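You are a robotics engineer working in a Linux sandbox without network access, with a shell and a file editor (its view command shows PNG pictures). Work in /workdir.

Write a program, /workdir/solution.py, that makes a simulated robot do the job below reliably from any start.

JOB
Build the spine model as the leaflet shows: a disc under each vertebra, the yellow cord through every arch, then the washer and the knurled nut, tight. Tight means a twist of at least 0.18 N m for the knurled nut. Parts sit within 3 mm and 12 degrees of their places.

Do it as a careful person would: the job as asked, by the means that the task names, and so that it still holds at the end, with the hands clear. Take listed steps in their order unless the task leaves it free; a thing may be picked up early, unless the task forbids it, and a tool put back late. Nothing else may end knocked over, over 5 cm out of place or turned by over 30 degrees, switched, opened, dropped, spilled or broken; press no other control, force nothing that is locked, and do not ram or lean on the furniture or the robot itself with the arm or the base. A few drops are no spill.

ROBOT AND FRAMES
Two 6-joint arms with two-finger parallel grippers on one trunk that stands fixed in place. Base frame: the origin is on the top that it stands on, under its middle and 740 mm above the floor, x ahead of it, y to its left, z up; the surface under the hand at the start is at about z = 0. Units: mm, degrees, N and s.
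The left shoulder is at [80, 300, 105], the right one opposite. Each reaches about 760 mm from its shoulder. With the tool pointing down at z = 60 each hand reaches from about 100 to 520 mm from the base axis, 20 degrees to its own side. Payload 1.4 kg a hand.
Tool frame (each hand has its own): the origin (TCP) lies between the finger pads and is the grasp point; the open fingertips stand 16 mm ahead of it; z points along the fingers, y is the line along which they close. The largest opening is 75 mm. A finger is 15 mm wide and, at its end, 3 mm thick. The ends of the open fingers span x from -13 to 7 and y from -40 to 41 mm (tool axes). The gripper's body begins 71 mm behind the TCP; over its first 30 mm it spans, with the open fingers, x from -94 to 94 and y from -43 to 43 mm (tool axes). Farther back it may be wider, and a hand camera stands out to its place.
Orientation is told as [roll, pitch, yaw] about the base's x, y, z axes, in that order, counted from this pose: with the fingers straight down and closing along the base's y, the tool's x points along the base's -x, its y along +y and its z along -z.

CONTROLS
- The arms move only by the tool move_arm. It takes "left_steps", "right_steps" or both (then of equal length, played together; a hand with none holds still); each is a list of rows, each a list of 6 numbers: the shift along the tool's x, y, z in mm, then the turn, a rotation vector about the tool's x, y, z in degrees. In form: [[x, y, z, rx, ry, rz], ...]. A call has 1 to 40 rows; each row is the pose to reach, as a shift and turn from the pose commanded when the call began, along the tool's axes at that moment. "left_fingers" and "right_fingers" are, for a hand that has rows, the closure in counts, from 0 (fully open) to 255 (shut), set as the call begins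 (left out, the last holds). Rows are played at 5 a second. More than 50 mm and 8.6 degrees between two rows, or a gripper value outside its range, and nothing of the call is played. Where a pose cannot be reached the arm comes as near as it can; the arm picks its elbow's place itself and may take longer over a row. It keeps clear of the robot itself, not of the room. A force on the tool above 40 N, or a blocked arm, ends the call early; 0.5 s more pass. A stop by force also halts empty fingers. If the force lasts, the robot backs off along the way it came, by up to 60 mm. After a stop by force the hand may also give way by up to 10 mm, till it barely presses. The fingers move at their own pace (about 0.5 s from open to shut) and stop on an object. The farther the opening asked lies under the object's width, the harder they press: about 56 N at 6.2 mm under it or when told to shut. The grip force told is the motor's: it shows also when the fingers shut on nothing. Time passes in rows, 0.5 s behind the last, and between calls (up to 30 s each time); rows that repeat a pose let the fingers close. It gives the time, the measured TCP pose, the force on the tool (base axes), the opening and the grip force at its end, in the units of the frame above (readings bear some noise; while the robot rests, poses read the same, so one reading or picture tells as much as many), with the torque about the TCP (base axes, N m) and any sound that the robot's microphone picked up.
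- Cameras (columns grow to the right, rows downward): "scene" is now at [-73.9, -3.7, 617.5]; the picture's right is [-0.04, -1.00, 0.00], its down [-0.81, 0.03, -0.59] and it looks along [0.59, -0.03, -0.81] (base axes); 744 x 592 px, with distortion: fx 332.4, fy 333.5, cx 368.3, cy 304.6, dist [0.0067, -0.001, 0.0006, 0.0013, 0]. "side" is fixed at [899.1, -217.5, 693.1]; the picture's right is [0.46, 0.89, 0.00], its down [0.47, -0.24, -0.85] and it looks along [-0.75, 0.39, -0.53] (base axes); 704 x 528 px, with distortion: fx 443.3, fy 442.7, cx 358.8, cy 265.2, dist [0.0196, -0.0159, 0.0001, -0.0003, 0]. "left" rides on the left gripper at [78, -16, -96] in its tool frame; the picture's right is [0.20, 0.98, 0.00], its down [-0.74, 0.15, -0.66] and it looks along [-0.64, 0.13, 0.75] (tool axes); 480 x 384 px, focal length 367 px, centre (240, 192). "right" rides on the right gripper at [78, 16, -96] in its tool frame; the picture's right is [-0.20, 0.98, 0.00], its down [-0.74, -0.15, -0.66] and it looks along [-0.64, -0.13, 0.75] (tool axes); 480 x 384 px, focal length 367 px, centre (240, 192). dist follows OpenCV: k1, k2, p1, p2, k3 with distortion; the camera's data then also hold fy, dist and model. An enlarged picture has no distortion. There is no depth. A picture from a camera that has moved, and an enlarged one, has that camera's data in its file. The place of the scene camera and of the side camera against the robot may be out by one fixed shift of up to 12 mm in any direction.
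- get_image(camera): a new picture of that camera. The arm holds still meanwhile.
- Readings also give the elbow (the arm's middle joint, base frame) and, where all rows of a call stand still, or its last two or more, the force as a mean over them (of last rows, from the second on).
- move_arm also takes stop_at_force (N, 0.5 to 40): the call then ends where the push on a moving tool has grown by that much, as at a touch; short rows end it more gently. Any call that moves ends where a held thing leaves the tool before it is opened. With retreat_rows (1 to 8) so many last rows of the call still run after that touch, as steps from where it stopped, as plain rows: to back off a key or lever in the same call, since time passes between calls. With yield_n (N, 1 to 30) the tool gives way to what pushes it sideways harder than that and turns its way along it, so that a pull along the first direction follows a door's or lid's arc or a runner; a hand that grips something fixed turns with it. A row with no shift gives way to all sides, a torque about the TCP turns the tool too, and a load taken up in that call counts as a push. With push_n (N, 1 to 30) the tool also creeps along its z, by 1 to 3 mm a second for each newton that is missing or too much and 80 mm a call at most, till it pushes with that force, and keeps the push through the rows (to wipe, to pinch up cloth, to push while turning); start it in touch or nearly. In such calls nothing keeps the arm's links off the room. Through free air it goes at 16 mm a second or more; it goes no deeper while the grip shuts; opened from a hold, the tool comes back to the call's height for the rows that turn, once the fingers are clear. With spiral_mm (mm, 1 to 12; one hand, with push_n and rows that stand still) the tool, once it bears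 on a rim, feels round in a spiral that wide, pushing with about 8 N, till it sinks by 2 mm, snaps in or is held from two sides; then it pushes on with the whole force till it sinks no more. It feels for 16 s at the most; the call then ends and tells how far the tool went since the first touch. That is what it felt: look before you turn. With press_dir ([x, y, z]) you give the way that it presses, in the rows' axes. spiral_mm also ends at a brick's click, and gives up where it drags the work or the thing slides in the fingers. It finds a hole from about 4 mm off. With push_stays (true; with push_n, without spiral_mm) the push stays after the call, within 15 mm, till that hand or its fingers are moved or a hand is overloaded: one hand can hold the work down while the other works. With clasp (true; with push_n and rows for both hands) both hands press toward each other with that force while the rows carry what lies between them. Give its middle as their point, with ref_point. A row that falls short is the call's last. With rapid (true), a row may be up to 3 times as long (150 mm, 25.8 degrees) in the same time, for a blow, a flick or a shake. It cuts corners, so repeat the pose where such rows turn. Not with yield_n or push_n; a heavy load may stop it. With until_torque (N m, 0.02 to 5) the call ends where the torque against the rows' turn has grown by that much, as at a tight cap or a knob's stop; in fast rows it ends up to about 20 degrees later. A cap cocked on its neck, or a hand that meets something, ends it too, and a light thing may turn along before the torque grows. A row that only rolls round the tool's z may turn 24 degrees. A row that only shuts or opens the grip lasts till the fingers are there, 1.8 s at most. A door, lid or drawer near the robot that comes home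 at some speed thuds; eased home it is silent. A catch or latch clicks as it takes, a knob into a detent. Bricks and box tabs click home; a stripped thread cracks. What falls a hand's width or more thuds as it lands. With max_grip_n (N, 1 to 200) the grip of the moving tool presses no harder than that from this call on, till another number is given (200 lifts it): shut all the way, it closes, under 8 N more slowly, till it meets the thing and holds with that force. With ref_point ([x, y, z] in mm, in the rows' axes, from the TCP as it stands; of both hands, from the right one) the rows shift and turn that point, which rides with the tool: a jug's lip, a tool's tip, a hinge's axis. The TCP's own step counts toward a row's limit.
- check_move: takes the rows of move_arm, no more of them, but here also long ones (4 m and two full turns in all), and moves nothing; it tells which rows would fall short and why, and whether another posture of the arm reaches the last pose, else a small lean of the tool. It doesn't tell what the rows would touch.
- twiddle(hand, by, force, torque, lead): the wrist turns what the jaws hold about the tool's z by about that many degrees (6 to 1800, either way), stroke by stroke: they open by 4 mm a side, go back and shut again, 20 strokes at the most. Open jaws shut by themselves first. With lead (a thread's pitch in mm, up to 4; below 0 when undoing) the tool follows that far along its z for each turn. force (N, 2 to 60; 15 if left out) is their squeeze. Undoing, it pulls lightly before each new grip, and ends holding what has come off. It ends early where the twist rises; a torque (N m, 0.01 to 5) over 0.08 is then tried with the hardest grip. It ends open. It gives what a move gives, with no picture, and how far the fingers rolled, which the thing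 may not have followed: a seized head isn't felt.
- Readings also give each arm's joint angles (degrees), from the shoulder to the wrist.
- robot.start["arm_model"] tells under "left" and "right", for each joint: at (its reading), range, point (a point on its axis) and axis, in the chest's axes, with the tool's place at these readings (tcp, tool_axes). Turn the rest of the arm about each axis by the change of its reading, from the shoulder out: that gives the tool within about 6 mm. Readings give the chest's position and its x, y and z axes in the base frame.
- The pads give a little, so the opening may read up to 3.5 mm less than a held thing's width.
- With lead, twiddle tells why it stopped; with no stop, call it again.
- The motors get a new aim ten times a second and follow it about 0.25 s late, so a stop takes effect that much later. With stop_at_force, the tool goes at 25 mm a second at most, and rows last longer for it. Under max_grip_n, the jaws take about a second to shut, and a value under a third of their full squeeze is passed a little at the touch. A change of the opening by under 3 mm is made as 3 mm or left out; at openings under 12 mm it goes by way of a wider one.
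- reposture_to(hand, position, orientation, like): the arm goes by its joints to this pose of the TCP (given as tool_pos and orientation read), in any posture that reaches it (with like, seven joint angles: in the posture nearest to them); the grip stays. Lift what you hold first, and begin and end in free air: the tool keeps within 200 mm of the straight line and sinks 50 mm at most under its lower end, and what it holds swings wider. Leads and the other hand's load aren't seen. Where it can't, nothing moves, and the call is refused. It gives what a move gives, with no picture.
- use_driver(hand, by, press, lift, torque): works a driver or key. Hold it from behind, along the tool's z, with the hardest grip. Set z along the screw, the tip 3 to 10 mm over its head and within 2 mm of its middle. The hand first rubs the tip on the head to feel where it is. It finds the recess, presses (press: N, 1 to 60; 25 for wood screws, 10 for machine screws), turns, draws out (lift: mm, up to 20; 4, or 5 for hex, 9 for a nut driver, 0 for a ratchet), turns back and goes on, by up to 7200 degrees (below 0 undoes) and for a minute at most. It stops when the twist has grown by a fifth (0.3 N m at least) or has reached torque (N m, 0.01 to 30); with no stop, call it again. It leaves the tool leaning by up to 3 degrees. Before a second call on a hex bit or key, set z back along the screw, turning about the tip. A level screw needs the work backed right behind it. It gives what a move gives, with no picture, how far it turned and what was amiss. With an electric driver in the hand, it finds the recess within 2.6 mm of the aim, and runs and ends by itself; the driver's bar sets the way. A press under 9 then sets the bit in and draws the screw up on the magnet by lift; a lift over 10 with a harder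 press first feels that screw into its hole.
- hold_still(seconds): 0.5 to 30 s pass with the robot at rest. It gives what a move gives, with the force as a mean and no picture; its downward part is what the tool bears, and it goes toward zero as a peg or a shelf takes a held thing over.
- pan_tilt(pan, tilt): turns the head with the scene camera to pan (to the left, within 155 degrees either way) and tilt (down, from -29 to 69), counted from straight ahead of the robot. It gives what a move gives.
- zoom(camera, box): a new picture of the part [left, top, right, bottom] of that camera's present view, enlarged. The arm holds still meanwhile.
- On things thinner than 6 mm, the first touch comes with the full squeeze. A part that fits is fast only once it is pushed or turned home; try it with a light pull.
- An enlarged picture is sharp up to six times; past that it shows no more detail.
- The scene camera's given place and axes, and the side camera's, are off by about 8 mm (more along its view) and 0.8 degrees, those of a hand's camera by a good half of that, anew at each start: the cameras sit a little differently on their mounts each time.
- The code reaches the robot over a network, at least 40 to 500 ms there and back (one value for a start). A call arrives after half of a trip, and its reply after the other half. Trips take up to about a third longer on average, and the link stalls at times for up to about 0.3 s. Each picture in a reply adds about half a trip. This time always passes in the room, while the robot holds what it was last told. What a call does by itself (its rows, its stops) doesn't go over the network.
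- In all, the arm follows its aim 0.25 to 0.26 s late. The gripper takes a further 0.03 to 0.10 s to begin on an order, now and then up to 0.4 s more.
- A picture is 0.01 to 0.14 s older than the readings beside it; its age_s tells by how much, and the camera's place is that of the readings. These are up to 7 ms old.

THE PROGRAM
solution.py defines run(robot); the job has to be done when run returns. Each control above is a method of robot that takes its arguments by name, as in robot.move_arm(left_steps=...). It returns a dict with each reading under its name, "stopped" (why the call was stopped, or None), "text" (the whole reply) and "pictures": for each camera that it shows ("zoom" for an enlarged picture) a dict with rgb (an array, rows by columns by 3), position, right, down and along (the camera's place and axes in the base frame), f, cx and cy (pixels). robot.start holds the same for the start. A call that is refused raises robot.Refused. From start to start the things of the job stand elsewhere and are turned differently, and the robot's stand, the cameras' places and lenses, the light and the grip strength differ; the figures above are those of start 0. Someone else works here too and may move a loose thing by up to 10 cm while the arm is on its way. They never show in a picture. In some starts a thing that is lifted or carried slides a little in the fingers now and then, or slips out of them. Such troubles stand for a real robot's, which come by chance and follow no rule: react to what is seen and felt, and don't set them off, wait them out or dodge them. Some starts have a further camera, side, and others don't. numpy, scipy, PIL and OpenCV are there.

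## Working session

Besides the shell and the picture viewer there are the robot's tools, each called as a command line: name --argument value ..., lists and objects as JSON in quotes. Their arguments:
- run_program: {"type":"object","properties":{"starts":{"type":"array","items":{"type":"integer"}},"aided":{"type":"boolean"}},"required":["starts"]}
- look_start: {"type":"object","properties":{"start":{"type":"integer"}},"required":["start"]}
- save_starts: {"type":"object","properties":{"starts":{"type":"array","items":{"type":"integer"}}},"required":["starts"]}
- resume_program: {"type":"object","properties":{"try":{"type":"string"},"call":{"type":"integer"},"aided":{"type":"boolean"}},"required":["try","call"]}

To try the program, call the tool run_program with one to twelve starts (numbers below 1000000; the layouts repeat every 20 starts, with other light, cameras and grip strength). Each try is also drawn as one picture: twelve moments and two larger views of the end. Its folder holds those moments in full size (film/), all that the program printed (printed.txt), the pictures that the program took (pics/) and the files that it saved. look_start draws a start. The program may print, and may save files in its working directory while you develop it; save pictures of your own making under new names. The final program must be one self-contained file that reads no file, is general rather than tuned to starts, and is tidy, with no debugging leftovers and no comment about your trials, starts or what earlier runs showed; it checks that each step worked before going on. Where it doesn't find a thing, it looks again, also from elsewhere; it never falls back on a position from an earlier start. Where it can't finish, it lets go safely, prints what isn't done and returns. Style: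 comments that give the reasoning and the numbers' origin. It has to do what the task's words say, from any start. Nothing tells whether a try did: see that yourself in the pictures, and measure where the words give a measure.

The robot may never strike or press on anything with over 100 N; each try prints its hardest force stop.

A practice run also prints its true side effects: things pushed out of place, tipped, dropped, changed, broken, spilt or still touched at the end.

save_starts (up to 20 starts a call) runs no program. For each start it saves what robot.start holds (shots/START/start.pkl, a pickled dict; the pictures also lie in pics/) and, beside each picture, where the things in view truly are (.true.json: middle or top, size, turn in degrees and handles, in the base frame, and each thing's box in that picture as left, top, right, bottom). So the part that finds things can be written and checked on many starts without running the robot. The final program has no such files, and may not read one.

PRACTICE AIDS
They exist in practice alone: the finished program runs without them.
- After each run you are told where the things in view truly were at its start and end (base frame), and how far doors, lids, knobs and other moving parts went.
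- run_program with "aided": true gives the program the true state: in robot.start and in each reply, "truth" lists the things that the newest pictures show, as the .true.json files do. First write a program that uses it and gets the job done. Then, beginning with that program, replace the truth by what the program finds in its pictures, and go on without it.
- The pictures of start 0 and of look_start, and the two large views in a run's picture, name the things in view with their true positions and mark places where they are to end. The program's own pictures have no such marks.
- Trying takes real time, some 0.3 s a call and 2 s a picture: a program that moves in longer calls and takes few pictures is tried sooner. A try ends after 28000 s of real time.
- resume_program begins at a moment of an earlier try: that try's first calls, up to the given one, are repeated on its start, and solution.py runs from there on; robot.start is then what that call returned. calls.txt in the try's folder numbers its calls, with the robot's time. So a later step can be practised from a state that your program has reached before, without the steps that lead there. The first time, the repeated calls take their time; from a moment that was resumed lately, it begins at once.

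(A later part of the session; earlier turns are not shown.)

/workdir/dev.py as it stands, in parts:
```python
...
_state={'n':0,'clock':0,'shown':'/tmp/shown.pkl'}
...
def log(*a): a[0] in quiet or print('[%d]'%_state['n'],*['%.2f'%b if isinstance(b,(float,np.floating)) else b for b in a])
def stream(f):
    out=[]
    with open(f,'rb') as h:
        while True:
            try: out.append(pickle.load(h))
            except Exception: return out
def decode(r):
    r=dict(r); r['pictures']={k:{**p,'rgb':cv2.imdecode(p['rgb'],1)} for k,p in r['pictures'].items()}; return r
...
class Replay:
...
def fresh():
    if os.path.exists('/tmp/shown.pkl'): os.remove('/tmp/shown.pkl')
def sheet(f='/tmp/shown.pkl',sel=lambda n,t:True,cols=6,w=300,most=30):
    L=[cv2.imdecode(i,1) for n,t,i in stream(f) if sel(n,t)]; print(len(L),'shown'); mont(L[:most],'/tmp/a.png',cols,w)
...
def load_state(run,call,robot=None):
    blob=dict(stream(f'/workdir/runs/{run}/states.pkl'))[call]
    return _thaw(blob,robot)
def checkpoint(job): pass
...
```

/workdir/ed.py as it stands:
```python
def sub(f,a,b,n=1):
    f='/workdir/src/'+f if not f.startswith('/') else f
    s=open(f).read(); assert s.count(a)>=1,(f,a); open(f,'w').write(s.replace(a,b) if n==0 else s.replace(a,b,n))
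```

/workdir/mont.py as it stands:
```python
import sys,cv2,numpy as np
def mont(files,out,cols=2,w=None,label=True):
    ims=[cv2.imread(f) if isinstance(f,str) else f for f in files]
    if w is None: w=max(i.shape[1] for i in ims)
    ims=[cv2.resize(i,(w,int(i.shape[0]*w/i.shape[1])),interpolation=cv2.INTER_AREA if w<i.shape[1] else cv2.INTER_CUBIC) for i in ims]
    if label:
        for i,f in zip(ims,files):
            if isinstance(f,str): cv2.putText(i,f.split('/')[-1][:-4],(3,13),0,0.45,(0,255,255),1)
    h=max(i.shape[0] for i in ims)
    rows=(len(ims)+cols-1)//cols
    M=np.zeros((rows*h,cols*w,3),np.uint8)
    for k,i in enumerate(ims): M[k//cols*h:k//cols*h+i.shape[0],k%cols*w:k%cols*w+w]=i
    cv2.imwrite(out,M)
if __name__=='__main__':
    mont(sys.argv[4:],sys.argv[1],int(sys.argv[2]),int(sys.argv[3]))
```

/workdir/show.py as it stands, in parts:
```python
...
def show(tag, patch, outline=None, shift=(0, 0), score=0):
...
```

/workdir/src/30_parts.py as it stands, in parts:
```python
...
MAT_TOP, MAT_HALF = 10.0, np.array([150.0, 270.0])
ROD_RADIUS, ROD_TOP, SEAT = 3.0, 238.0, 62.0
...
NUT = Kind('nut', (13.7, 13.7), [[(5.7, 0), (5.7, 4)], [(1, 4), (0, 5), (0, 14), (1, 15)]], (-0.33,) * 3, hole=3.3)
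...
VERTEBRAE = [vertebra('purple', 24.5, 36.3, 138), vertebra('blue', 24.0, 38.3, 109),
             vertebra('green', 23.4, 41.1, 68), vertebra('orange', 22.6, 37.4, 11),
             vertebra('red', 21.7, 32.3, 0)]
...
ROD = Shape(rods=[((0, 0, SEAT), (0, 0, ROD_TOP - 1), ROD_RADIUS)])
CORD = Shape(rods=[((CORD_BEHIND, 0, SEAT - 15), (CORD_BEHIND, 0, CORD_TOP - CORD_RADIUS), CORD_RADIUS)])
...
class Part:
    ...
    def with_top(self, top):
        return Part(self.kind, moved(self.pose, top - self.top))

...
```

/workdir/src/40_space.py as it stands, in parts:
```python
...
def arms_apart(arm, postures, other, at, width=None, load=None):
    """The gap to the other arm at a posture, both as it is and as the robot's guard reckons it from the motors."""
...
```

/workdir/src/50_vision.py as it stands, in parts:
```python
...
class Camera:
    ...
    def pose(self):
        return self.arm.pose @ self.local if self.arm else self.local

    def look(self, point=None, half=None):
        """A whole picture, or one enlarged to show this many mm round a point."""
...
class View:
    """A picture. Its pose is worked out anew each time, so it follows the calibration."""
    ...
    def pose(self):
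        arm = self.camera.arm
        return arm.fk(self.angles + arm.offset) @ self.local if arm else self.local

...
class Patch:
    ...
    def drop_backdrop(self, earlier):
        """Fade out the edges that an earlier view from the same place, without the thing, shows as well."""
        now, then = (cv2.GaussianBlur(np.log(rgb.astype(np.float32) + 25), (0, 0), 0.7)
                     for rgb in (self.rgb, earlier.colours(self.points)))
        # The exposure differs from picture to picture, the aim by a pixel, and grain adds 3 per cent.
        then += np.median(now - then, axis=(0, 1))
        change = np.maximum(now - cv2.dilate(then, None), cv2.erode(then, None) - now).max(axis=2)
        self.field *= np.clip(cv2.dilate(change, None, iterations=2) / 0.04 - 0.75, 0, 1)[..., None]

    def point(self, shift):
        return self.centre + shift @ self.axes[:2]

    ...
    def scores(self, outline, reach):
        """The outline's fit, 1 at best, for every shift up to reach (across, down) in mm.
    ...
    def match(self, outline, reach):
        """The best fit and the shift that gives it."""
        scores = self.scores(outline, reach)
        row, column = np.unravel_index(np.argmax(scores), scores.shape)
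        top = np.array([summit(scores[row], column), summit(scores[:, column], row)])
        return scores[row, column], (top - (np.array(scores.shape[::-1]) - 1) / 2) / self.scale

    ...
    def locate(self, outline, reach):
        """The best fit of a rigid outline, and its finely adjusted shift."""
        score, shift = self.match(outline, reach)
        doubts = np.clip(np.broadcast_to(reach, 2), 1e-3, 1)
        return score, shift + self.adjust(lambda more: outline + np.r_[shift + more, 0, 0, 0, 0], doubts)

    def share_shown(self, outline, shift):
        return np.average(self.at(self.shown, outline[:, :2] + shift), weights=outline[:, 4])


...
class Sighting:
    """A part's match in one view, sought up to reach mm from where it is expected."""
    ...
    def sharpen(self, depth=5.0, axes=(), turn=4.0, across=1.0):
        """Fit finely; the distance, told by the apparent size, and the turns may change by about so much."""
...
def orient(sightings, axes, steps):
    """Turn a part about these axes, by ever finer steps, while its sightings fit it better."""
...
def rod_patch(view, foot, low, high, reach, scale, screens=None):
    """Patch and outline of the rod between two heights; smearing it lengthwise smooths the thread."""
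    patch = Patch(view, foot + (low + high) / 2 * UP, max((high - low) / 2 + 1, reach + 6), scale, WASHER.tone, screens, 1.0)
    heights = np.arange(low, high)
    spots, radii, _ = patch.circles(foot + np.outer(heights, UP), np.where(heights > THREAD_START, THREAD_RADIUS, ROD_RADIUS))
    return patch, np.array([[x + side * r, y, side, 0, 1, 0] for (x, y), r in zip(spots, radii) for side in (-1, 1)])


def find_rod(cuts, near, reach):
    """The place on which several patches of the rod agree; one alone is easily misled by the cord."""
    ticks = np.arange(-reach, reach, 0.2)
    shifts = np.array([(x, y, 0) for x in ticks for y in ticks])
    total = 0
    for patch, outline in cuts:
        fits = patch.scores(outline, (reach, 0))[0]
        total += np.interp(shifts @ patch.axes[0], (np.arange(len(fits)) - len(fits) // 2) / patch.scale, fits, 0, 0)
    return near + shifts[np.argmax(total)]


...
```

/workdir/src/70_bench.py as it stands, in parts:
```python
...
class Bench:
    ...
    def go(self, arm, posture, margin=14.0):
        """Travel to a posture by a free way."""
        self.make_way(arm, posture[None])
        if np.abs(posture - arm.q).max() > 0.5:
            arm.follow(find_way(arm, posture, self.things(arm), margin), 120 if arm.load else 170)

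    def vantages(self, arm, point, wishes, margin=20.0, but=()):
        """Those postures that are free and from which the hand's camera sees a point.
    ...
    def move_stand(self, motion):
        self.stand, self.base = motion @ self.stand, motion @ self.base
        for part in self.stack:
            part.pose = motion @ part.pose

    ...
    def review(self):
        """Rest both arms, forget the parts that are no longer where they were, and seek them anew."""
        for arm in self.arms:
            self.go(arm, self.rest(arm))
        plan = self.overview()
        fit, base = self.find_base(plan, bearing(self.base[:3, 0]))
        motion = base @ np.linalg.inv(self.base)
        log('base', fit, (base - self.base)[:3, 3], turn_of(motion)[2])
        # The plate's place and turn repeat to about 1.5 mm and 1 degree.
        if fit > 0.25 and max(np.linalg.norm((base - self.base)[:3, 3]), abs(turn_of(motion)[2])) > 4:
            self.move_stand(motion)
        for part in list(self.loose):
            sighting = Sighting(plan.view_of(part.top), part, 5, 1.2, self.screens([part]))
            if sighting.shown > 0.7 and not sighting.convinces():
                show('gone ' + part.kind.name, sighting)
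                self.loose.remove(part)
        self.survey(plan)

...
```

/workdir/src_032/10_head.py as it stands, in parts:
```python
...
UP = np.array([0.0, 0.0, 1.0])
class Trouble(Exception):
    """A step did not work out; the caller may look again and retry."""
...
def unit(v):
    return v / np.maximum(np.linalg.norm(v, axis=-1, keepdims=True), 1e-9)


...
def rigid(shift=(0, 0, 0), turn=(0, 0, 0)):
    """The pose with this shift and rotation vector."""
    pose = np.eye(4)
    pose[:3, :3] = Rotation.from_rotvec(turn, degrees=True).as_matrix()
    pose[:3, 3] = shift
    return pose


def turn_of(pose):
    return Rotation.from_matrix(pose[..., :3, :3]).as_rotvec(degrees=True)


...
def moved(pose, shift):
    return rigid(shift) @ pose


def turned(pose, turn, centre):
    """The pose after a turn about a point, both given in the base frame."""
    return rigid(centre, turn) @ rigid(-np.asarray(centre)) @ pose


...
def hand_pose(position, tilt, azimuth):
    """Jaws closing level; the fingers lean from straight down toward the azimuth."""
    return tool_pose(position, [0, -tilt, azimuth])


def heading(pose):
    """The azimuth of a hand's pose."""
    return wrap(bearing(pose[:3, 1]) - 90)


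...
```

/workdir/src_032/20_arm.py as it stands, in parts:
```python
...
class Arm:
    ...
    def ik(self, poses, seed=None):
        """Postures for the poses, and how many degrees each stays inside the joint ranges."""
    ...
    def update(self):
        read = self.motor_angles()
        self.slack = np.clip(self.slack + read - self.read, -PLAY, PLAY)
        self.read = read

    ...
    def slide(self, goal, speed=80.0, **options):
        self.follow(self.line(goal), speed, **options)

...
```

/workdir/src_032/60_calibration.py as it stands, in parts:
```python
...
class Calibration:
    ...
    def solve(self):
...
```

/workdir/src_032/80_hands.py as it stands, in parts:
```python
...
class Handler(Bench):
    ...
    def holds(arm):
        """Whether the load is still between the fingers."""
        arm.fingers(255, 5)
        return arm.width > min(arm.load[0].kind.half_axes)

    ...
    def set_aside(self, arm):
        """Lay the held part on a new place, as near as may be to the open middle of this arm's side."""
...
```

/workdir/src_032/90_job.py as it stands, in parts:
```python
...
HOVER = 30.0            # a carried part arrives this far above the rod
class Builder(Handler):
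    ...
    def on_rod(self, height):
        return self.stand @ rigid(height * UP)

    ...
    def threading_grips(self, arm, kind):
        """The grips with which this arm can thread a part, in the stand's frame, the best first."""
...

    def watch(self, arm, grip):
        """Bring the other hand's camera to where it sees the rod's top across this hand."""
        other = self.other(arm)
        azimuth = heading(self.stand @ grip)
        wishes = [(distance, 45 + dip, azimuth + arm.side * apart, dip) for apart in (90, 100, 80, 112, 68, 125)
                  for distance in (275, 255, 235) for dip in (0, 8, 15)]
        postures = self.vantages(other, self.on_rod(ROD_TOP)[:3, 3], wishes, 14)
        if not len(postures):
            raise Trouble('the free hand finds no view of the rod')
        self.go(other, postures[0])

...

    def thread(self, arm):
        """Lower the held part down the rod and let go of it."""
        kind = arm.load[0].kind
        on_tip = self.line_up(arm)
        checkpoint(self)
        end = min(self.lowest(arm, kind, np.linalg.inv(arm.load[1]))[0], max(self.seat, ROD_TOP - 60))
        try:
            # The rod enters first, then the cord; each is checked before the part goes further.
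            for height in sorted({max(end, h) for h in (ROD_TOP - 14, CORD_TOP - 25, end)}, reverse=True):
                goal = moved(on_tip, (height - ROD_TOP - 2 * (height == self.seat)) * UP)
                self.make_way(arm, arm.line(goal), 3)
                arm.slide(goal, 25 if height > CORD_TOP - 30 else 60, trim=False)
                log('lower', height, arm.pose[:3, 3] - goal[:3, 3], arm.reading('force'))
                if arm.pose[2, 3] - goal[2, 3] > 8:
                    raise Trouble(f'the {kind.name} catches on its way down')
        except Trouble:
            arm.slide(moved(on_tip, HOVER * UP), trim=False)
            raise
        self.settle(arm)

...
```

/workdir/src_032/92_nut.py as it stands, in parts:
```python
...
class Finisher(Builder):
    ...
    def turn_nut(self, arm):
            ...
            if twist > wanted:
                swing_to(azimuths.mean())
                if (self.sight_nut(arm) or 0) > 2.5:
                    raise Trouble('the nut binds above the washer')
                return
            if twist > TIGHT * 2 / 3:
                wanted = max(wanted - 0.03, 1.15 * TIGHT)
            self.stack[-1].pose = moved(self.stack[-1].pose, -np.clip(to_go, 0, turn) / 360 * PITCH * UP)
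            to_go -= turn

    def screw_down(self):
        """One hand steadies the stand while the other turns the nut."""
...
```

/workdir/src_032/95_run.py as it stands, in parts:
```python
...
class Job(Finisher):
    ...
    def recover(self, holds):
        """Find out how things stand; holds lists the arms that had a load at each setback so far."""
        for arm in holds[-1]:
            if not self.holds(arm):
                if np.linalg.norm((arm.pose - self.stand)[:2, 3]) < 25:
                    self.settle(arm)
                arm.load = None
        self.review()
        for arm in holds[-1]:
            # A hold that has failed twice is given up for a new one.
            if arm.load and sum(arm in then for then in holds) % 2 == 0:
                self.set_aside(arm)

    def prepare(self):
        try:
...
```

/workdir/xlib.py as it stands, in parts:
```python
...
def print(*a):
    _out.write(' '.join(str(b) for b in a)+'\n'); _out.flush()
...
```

View /tmp/a.png

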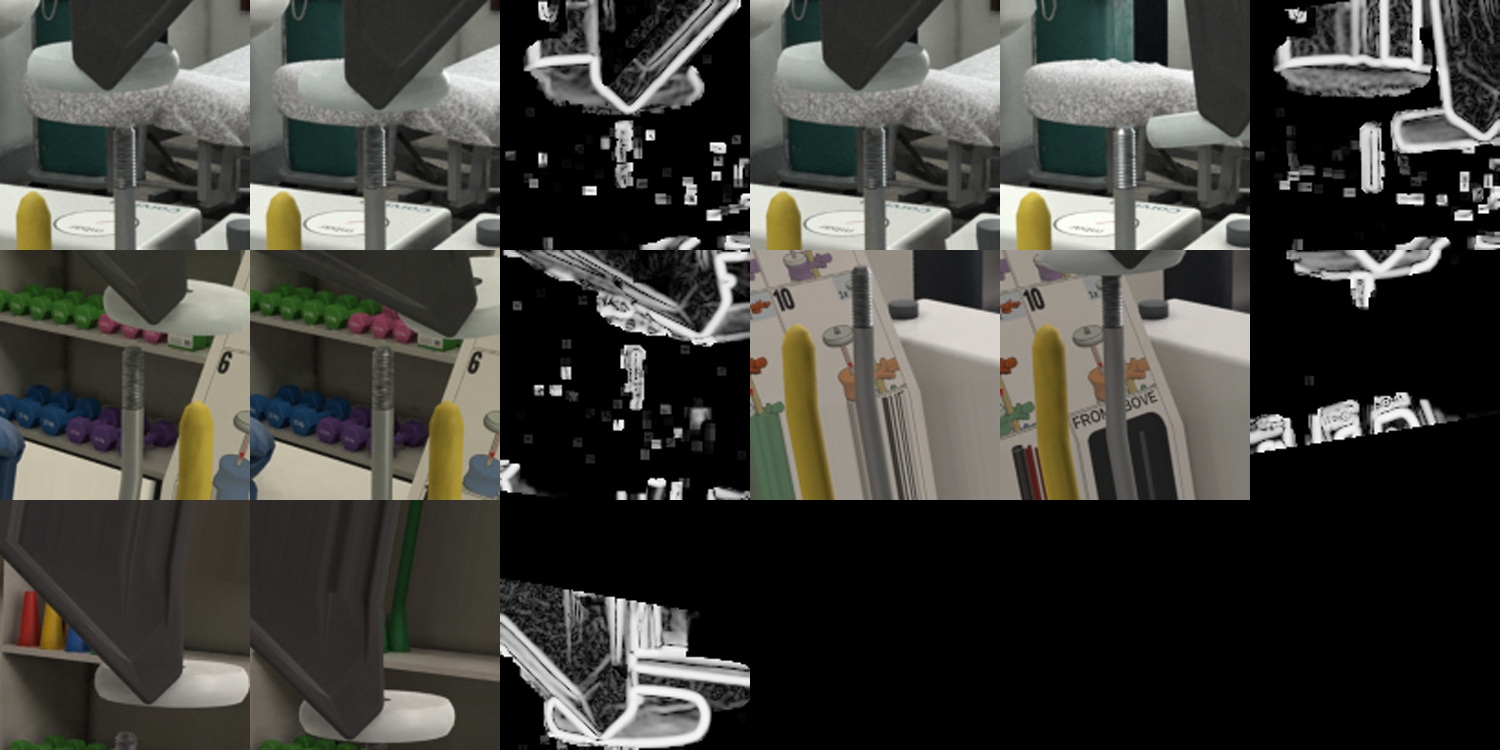

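```bash
cd /workdir; cat > e1.py <<'E'
from ed import sub
import re
sub('50_vision.py',"then += np.median(now - then, axis=(0, 1))","then += np.median((now - then)[self.shown == self.shown.max()], axis=0)")
sub('50_vision.py','''def find_rod(cuts''','''def locate_rod(patch, outline, reach):
    """Fit and shift of the rod in one patch; a strip of the cord behind it may be as wide, but is yellow."""
    fits = patch.scores(outline, (reach, 0))[0]
    columns = np.arange(len(fits)) - len(fits) // 2
    colourful = cv2.cvtColor(patch.rgb, cv2.COLOR_RGB2HSV)[:, patch.half + columns, 1].mean(axis=0) / 255
    rough = np.array([columns[np.argmax(fits - colourful / 2 - np.abs(columns) / patch.scale / 100)] / patch.scale, 0])
    score, shift = patch.locate(outline + np.r_[rough, 0, 0, 0, 0], (0.6, 0))
    return score / max(patch.share_shown(outline, rough), 0.4), rough + shift


def find_rod(cuts''')
s=open('src/90_job.py').read()
a=s.index('    def watch(self'); b=s.index('    def thread(self')
s=s[:a]+'''    def watch(self, arm):
        """Bring the other hand's camera to where it sees the rod's top across this hand."""
        other, grip = self.other(arm), np.linalg.inv(arm.load[1])
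        azimuth = heading(self.stand @ grip)
        wishes = [(distance, 45 + dip, azimuth + arm.side * apart, dip) for apart in (90, 100, 80, 112, 68, 125)
                  for distance in (275, 255, 235) for dip in (0, 8, 15)]
        lowered = arm.ik(self.on_rod(ROD_TOP) @ grip)[0]
        for posture in self.vantages(other, self.on_rod(ROD_TOP)[:3, 3], wishes, 12):
            if arms_apart(other, posture[None], arm, lowered)[0] > 10:
                return self.go(other, posture)
        raise Trouble('the free hand finds no view of the rod')

    def look_across(self, arm):
        half = 0.6 * arm.load[0].kind.shape.high[0] + 34
        return self.eyes[self.other(arm)].look(self.on_rod(ROD_TOP + 5)[:3, 3], half)

    def sight_held(self, view, part, reach, across, backdrop=None):
        """A held part as a view shows it, the view's level cross axis, and how far along it hole and rod are apart.

        Part and rod are in one picture, so errors of the camera's own place cancel.
        """
        screens = self.screens([ROD, CORD, *self.stack])
        bare = np.clip(self.seat + 3, ROD_TOP - 36, ROD_TOP - 14)
        patch, outline = rod_patch(view, self.stand[:3, 3], bare, ROD_TOP - 3, 12, 5.0, screens)
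        score, shift = locate_rod(patch, outline, 12)
        show('rod', patch, outline, shift, score)
        if score < 0.35:
            raise Trouble('the rod is not where it was')
        # The cameras disagree by some mm; the stand's place is kept near their mean.
        self.move_stand(rigid((score > 0.55) * shift[0] / 4 * patch.axes[0]))
        expected = part.with_top(part.top + bool(backdrop) * shift[0] * patch.axes[0])
        rough = Sighting(view, expected, reach, 2.0, screens, backdrop)
        # The black nut's lean cannot be told against the black fingers, and its bore forgives 7 degrees.
        axes = np.eye(3)[:0 if part.kind is NUT else 2 + (part.kind in VERTEBRAE)]
        if rough.score < 0.5 and across > 0.5 and len(axes):
            # Seen nearly edge-on, a lean toward the camera looks like one away from it,
            # so only a turn within the picture is tried.
            orient([rough], [unit(patch.axes[2] * [1, 1, 0]), *axes[2:]], (5, 2))
        show('rough', rough)
        if rough.score < 0.25:
            raise Trouble(f'the {part.kind.name} does not sit right in the fingers')
        fine = Sighting(view, rough.part, (min(across, 1), 1), 4.0, screens).sharpen(across, axes, 3, across)
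        show('fine', fine)
        log('seen', view.camera.name, rough.score, fine.part.place - part.place, turn_of(fine.part.pose @ np.linalg.inv(part.pose)), 'rod', score, shift[0])
        cross_axis = unit(np.cross(patch.point(shift) - patch.eye, UP))
        return fine.part, cross_axis, cross_axis @ (fine.part.place - patch.point(shift))

    def sight_side(self, arm, backdrop, reach):
        """As sight_held, by the other hand, which sees how the part has slid and tipped between the jaws."""
        part = Part(arm.load[0].kind, arm.pose @ arm.load[1])
        seen, side_on, ahead = self.sight_held(self.look_across(arm), part, reach, 1.0, backdrop)
        jaws, along = arm.pose[:3, 1], np.cross(arm.pose[:3, 1], UP)
        place = part.place + along * (ahead - side_on @ (part.place - self.stand[:3, 3])) / (side_on @ along)
        # The two arms disagree on heights by up to 4 mm, and the jaws hold the part midway.
        higher = seen.place[2] - part.place[2]
        place += (higher - np.clip(higher, -4, 4)) * UP + (arm.pose[:3, 3] - place) @ jaws * jaws
        seen.pose = moved(seen.pose, place - seen.place)
        arm.load = arm.load[0], np.linalg.inv(arm.pose) @ seen.pose
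        return seen, side_on, ahead

    def sight_hole(self, arm, backdrop):
        """Note how the part sits in the fingers, and give how far its hole stands beside the rod."""
        kind = arm.load[0].kind
        seen, side_on, ahead = self.sight_side(arm, backdrop, (7, 6))
        # The fingertips hide a small part's sides from their own camera, but they hold it midway.
        across = 1.0 if kind in VERTEBRAE else 0.3
        view = self.eyes[arm].look(seen.place - 8 * UP, 0.4 * kind.shape.high[0] + 30)
        own, head_on, aside = self.sight_held(view, seen, (2.5 * across, kind.height / 4 + 2), across)
        # Each camera is believed on the lean that it sees as a turn of its picture.
        differ, sights = turn_of(seen.pose @ np.linalg.inv(own.pose)), np.cross([side_on, head_on], UP)
        turn = np.linalg.solve([*sights, UP], [sights[0] @ differ, 0, differ[2] / 2])
        arm.load = arm.load[0], np.linalg.inv(arm.pose) @ turned(own.pose, turn, own.place)
        return np.linalg.solve([side_on, head_on, UP], [ahead, aside, 0])

    def line_up(self, arm):
        """Bring the held part just over the rod; gives the tool's pose that sets it on the tip."""
        kind, held = arm.load[0].kind, arm.load[1]
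        if kind not in VERTEBRAE:
            # A round part's own x axis is free, so it is renamed to suit the best grip.
            swing = heading(np.linalg.inv(held)) - heading(self.threading_grips(arm, kind)[0])
            arm.load = arm.load[0], held @ rigid(turn=swing * UP)
        hover = self.on_rod(ROD_TOP + HOVER) @ np.linalg.inv(arm.load[1])
        # The room behind the rod is full of look-alikes, so it is first pictured with the part held high.
        self.go(arm, arm.ik(hand_pose(hover[:3, 3] + 35 * UP, 55, heading(hover)))[0])
        self.watch(arm)
        checkpoint(self)
        backdrop = self.look_across(arm)
        arm.slide(hover)
        # On its way the part may have slid by most of its height.
        seen = self.sight_side(arm, backdrop, (16, 0.75 * kind.height + 5))[0]
        arm.slide(moved(hover, self.on_rod(ROD_TOP + 14)[:3, 3] - seen.place + (arm.pose - hover)[:3, 3]))
        for count, gap in enumerate((9, 6, 5, 4, 4, 4, 4)):
            beside = self.sight_hole(arm, backdrop)
            now = arm.pose @ arm.load[1]
            turn = turn_of(self.stand @ np.linalg.inv(now)) * [1, 1, kind in VERTEBRAE]
            # The holes leave 0.75 mm and 3 degrees of play, and the rod's end is chamfered.
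            goal = turned(arm.pose, turn * (np.linalg.norm(turn) > (2 if count else 1)), now[:3, 3])
            goal = moved(goal, (MAT_TOP + ROD_TOP - now[2, 3]) * UP - beside)
            log('beside', beside, turn, now[2, 3] - MAT_TOP - ROD_TOP)
            if count and np.linalg.norm(beside) < 0.4 + 0.1 * count and np.linalg.norm(turn) < 3:
                return goal
            arm.slide(moved(goal, gap * UP))
        raise Trouble(f'the {kind.name} does not come over the rod')

'''+s[b:]
open('src/90_job.py','w').write(s)
sub('70_bench.py',"self.stand, self.base = motion @ self.stand, motion @ self.base","self.stand = motion @ self.stand")
sub('70_bench.py',"""        # The plate's place and turn repeat to about 1.5 mm and 1 degree.
        if fit > 0.25 and max(np.linalg.norm((base - self.base)[:3, 3]), abs(turn_of(motion)[2])) > 4:
            self.move_stand(motion)""","""        # The plate's place and turn repeat to within 1 mm and 1 degree.
        if fit > 0.4 and max(np.linalg.norm((base - self.base)[:3, 3]), abs(turn_of(motion)[2])) > 2.5:
            self.base = base
            self.move_stand(motion)""")
sub('95_run.py',"""                arm.load = None
        self.review()
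        for arm in holds[-1]:
            # A hold that has failed twice is given up for a new one.
            if arm.load and sum(arm in then for then in holds) % 2 == 0:
                self.set_aside(arm)
""","""                arm.load = None
            elif sum(arm in then for then in holds) % 2:
                return
            else:
                # A hold that has failed twice is given up for a new one.
                self.set_aside(arm)
        self.review()
""")
sub('92_nut.py',"""            to_go -= turn
""","""            to_go -= turn
        raise Trouble('the nut does not get tight')
""")
E
python3 e1.py; cat kintest.py; cat kt; cat build.py
```

```text
"""planning only: python3 kintest.py 0 1 2 ..."""
import sys,time,dev
from dev import *
dev.quiet|={'lower','arrived','gripped','beside','stroke','tighten','fetch'}
def play(arm,path,trim=True,**o):
    if arm.room(np.array(path)).min()<0: print('  out of range',arm.name)
    arm.read=np.array(path[-1],float); arm.aim=arm.q; arm.command=arm.read
Arm.play=play
def fingers(arm,counts,rows=3,**o):
    w=np.interp(counts,[0,80,115,130,180,255],[75,51,41,37,22,0])
    if counts==255: w=arm.width if arm.load else 26 if len(J.stack)==12 else arm.width-12
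    arm.link.reply[arm.name+'_width']=w
Arm.fingers=fingers
Handler.look_at=lambda *a:None
Builder.sight_hole=lambda *a:np.zeros(3)
Camera.look=lambda *a:None
class S:
    def __init__(s,part): s.part=part; s.score=1
Builder.sight_stacked=lambda s,v,p,r:S(p)
Finisher.sight_nut=lambda s,a:None
dev.quiet|={'steady','swing'}
dev.show=lambda *a:None
dev.quiet|={'seated','nut'}
def review(s):
    for arm in s.arms: s.go(arm,s.rest(arm))
Bench.review=review
cnt=[0]
def felt(s,arm,what):
    cnt[0]+=1; return cnt[0]*(10 if what=='force' else .05)
Finisher.felt=felt
MOUNTS=pickle.load(open('/workdir/mounts.pkl','rb'))
dev.quiet|={'mat'}
def make(n):
    J=Job(Fake(n)); v=View(J.scene,J.link.robot.start['pictures']['scene']); J.scene.mount[:],v.rgb=MOUNTS[n]
    J.scene.look=lambda *a:v
    J.find_surroundings(Plan([v]))
    t=next(t for t in truth(n) if t['name']=='spine stand')
    J.stand=rigid([*t['centre'][:2],MAT_TOP],(t['yaw']+90)*UP)@rigid((-BASE_BEHIND,0,0))
    J.loose=[Part(k,rigid(c-k.height/2*UP,yaw*UP)) for k,c,yaw,tilt in true_parts(n)]
    for arm in J.arms: arm.play([J.rest(arm)])
    return J
if __name__=='__main__':
  for n in map(int,sys.argv[1:]):
    t=time.process_time(); J=make(n); print('== layout',n,'stand',J.stand[:2,3],'parts',len(J.loose))
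    try: J.build(); J.withdraw()
    except Trouble as e: print('FAILED',e)
    print('cpu %.0f'%(time.process_time()-t),flush=True)
#!/bin/bash
export OMP_NUM_THREADS=1 OPENBLAS_NUM_THREADS=1
timeout 560 python3 kintest.py 0 1 2 3 4 5 6 7 8 9 > /tmp/k0.txt 2>&1 &
timeout 560 python3 kintest.py 10 11 12 13 14 15 16 17 18 19 > /tmp/k1.txt 2>&1; wait
cat /tmp/k0.txt /tmp/k1.txt | sed -E 's/^\[0\] //; s/ vertebra//; s/^(stage [a-z]+ [a-z]).*/\1/; s/ stand \[.*//' | uniq | tr '\n' ';' | sed 's/==/\n/g'
"""python3 build.py [dev|final] [experiment.py] [run:call]: join src/*.py into solution.py; lines with log( are dev only"""
import sys,glob,re,pickle,base64
s=''.join(open(f).read() for f in sorted(glob.glob('/workdir/src/*.py')))
if sys.argv[1]=='final':
    s=''.join(l for l in s.splitlines(True) if not re.match(r'\s*(log|show|checkpoint)\(',l))
    s=s.rstrip()+'\n'
else:
    res=None
    s+='\ndef resume(job): job.build()\n'
    for f in sys.argv[2:]:
        if ':' in f:
            run,call=f.split(':'); h=open(f'/workdir/runs/{run}/states.pkl','rb')
            while not res:
                n,blob=pickle.load(h)
                if n==int(call): res=(n,base64.b64encode(blob).decode())
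        else: s+='\n'+open(f).read()
    s+=f'\n_RESUME = {res!r}\n'+open('/workdir/show.py').read()+open('/workdir/harness.py').read()
compile(s,'solution.py','exec'); open('/workdir/solution.py','w').write(s); print(len(s.splitlines()),'lines')
```

```bash
cd /workdir; cat > e1.py <<'E'
from ed import sub
sub('90_job.py',"""        seen = self.sight_side(arm, backdrop, (16, 0.75 * kind.height + 5))[0]
        arm.slide(moved(hover, self.on_rod(ROD_TOP + 14)[:3, 3] - seen.place + (arm.pose - hover)[:3, 3]))
""","""        self.sight_side(arm, backdrop, (16, 0.75 * kind.height + 5))
        arm.slide(moved(hover, (self.on_rod(ROD_TOP + 14) - hover @ arm.load[1])[:3, 3]))
""")
E
python3 e1.py; sed -i 's/^Builder.sight_hole=.*/&\nBuilder.sight_side=lambda *a:None/' kintest.py; sed -i 's/def resume(job): job.build()/def resume(job): job.build(); job.withdraw()/' build.py; ./kt | cut -c1-260; free -m
```

```text
 layout 0;stage purple r;stage orange l;cpu 15;
 layout 1;stage green l;stage orange l;cpu 13;
 layout 2;stage orange l;cpu 12;
 layout 3;stage orange l;cpu 12;
 layout 4;stage purple r;stage blue l;stage orange l;stage red l;cpu 21;
 layout 5;shift purple right 14.00;stage purple r;stage orange l;cpu 17;
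 layout 6;stage orange l;cpu 11;
 layout 7;stage orange l;cpu 12;
 layout 8;stage orange l;cpu 11;
 layout 9;stage orange l;shift disc left 7.00;cpu 12;
 layout 10;stage orange l;cpu 12;
 layout 11;stage green l;cpu 15;
 layout 12;stage orange l;cpu 11;
 layout 13;shift disc left 7.00;cpu 13;
 layout 14;stage orange l;cpu 11;
 layout 15;cpu 11;
 layout 16;stage orange l;stage disc r;cpu 13;
 layout 17;stage green l;stage orange l;cpu 14;
 layout 18;stage purple r;cpu 13;
 layout 19;stage orange l;cpu 11;
               total        used        free      shared  buff/cache   available
Mem:            3984         340        3543          13         322        3644
Swap:              0           0           0
```

```bash
cd /workdir; cat > t4.py <<'E'
import dev,resource
from dev import *
print(resource.getrusage(0).ru_maxrss/1e3)
fresh()
# rod test on all recorded line-up pictures
import re
for run,c in (('032_start5',61),('032_start1',69)):
    C=stream(f'runs/{run}/replay.pkl'); job=load_state(run,c,Replay(run)); job.loose=[]; out=[]
    for l in open(f'runs/{run}/out.txt'):
        m=re.match(r'\[(\d+) \S+ seen (\w+) .* rod (\S+) (\S+)',l)
        if not m: continue
        n=int(m[1]); job.link.reply={**job.link.reply,**C[n][2]}
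        for k in (n-2,n-1,n): job.link.reply={**job.link.reply,**C[k][2]}
        for a in job.arms: a.update()
        v=View(job.eyes[job.arms[m[2]=='right']],decode(C[n][2])['pictures']['zoom'])
        p,o=rod_patch(v,job.stand[:3,3],ROD_TOP-36,ROD_TOP-3,12,5.0,job.screens([ROD,CORD])); s,sh=locate_rod(p,o,12)
        dev._state['n']=n
        if s<.6 or abs(sh[0])>4.5: show('rod',p,o,sh,s)
        out.append('%s%d/%.0f'%(m[2][0],s*100,sh[0]))
    print(' '.join(out))
sheet(cols=8,w=200,most=16)
print(resource.getrusage(0).ru_maxrss/1e3)
E
python3 t4.py; ./py "
import resource
dev=__import__('dev'); r=Replay('032_start5'); r.calls=r.calls[:70]; j=Job(r)
try: j.prepare()
except End as e: print(e)
print(resource.getrusage(0).ru_maxrss/1e3)"
```

```text
95.74
l85/-1 r79/2 l84/-1 r71/2 l83/-1 r67/1 l83/-1 r68/1 l84/-1 r73/1 l84/-1 r71/1 l83/-1 r70/1 l83/-1 r82/1 l84/-1 r82/1 l83/-1 r81/1 l83/-1 r77/1 l83/-1 r78/1 l82/-1 r78/2 r74/3 l73/-1 r73/3 l81/-0 r74/3 l81/-1 r72/3 l80/-0 r67/3 l76/-0 r94/-0 l82/-0 r94/-0 l87/-0 r94/-0 l86/-1 l86/-3 r84/1 l84/-3 r67/1 l83/-3 r73/1 l82/-3 r70/1 r89/-1 l79/-1 r89/-1 l74/-0 r90/-1 l76/-0 r76/1 l79/1 r76/1 l82/-0 r74/1 l81/-0 r70/1 l80/-1 r73/1 l83/-0 r94/-2 l84/-2 r93/-2 l76/-1 r94/-2 l75/-1 r93/-2 l73/0 r93/-2 l71/-1 r93/-2 l75/0 r94/-2 l77/-0 r86/-1 l84/-1 r89/-1 l73/-1 r87/-1 l75/-1 r93/-2 l85/-0 r93/-2 l73/-1 r92/-2 l79/-0 r92/-2 l80/0 r92/-2 l76/-1 r85/-2 l77/-0 r91/-2 l82/0 r78/1 l81/-1 r80/0 l78/0 r88/-1 l84/-1 r89/-1 l76/-0 r71/1 l64/1 r71/1 l77/-0 r74/2 l71/-1 r75/2 l77/-0 r73/1 l79/-1 r74/2 l79/0 r75/1 l65/1 r72/1 l64/-1 r67/1 l69/-0 r68/1 l66/0 r63/1 l68/-0 r71/2 l71/-0 r79/2 l67/-1 r76/2 l77/-1 r70/1 l66/-1
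l73/-1 r84/0 l75/-1 r85/0 l71/-1 l73/-0 r87/0 l70/-0 r71/-0 l76/-1 r68/-0 l69/-1 r72/-0 r72/-0 l73/-1 r72/-0 r71/0 l75/1 r72/0 l68/0 r69/0 l73/-0 r70/0 l72/-1 r67/0 l67/-1 l62/2 r82/1 l66/2 r79/0 l64/2 r80/0 l63/2 r81/1 l63/2 r82/1 l66/2 r79/1 l55/2 r86/1 l72/0 r89/-1 l73/0 r88/1 l72/0 r82/1 l72/0 r58/1 l72/0 r35/1 l70/0 r26/0 l73/0 l74/0 l76/1 r85/0 l74/1 r86/1 l76/1 l73/0 r85/2 l72/0 r87/1 l74/0 l76/2 r87/-1 l75/2 r86/0 l77/2 l77/1 r85/2 l74/2 r89/-1 l75/2 r87/0 l77/2 r84/0 l77/2 r79/-0 l79/2 r69/-0 l75/2 r58/1 l77/2 r71/0
5 shown
216.16
[13] mat 0.74 [281.12   1.36   9.93] 1.70 [ 176.16  -66.66  -10.      0.   -329.      0.  ]
[14] base 0.83 [266.82   1.08  15.92] cord [0.59 0.3  0.53 0.16]
[24] no vantage 2
[30] no vantage 6
[47] no vantage 2
[53] no vantage 6
[60] rod [275.17   9.77   9.9 ] cord [ 30.46   1.13 216.45] 2.12
[61] mat 0.75 [301.69  11.44   9.96] 2.30 [ 177.04  -69.83  -10.      0.   -332.      0.  ]
271.688
```

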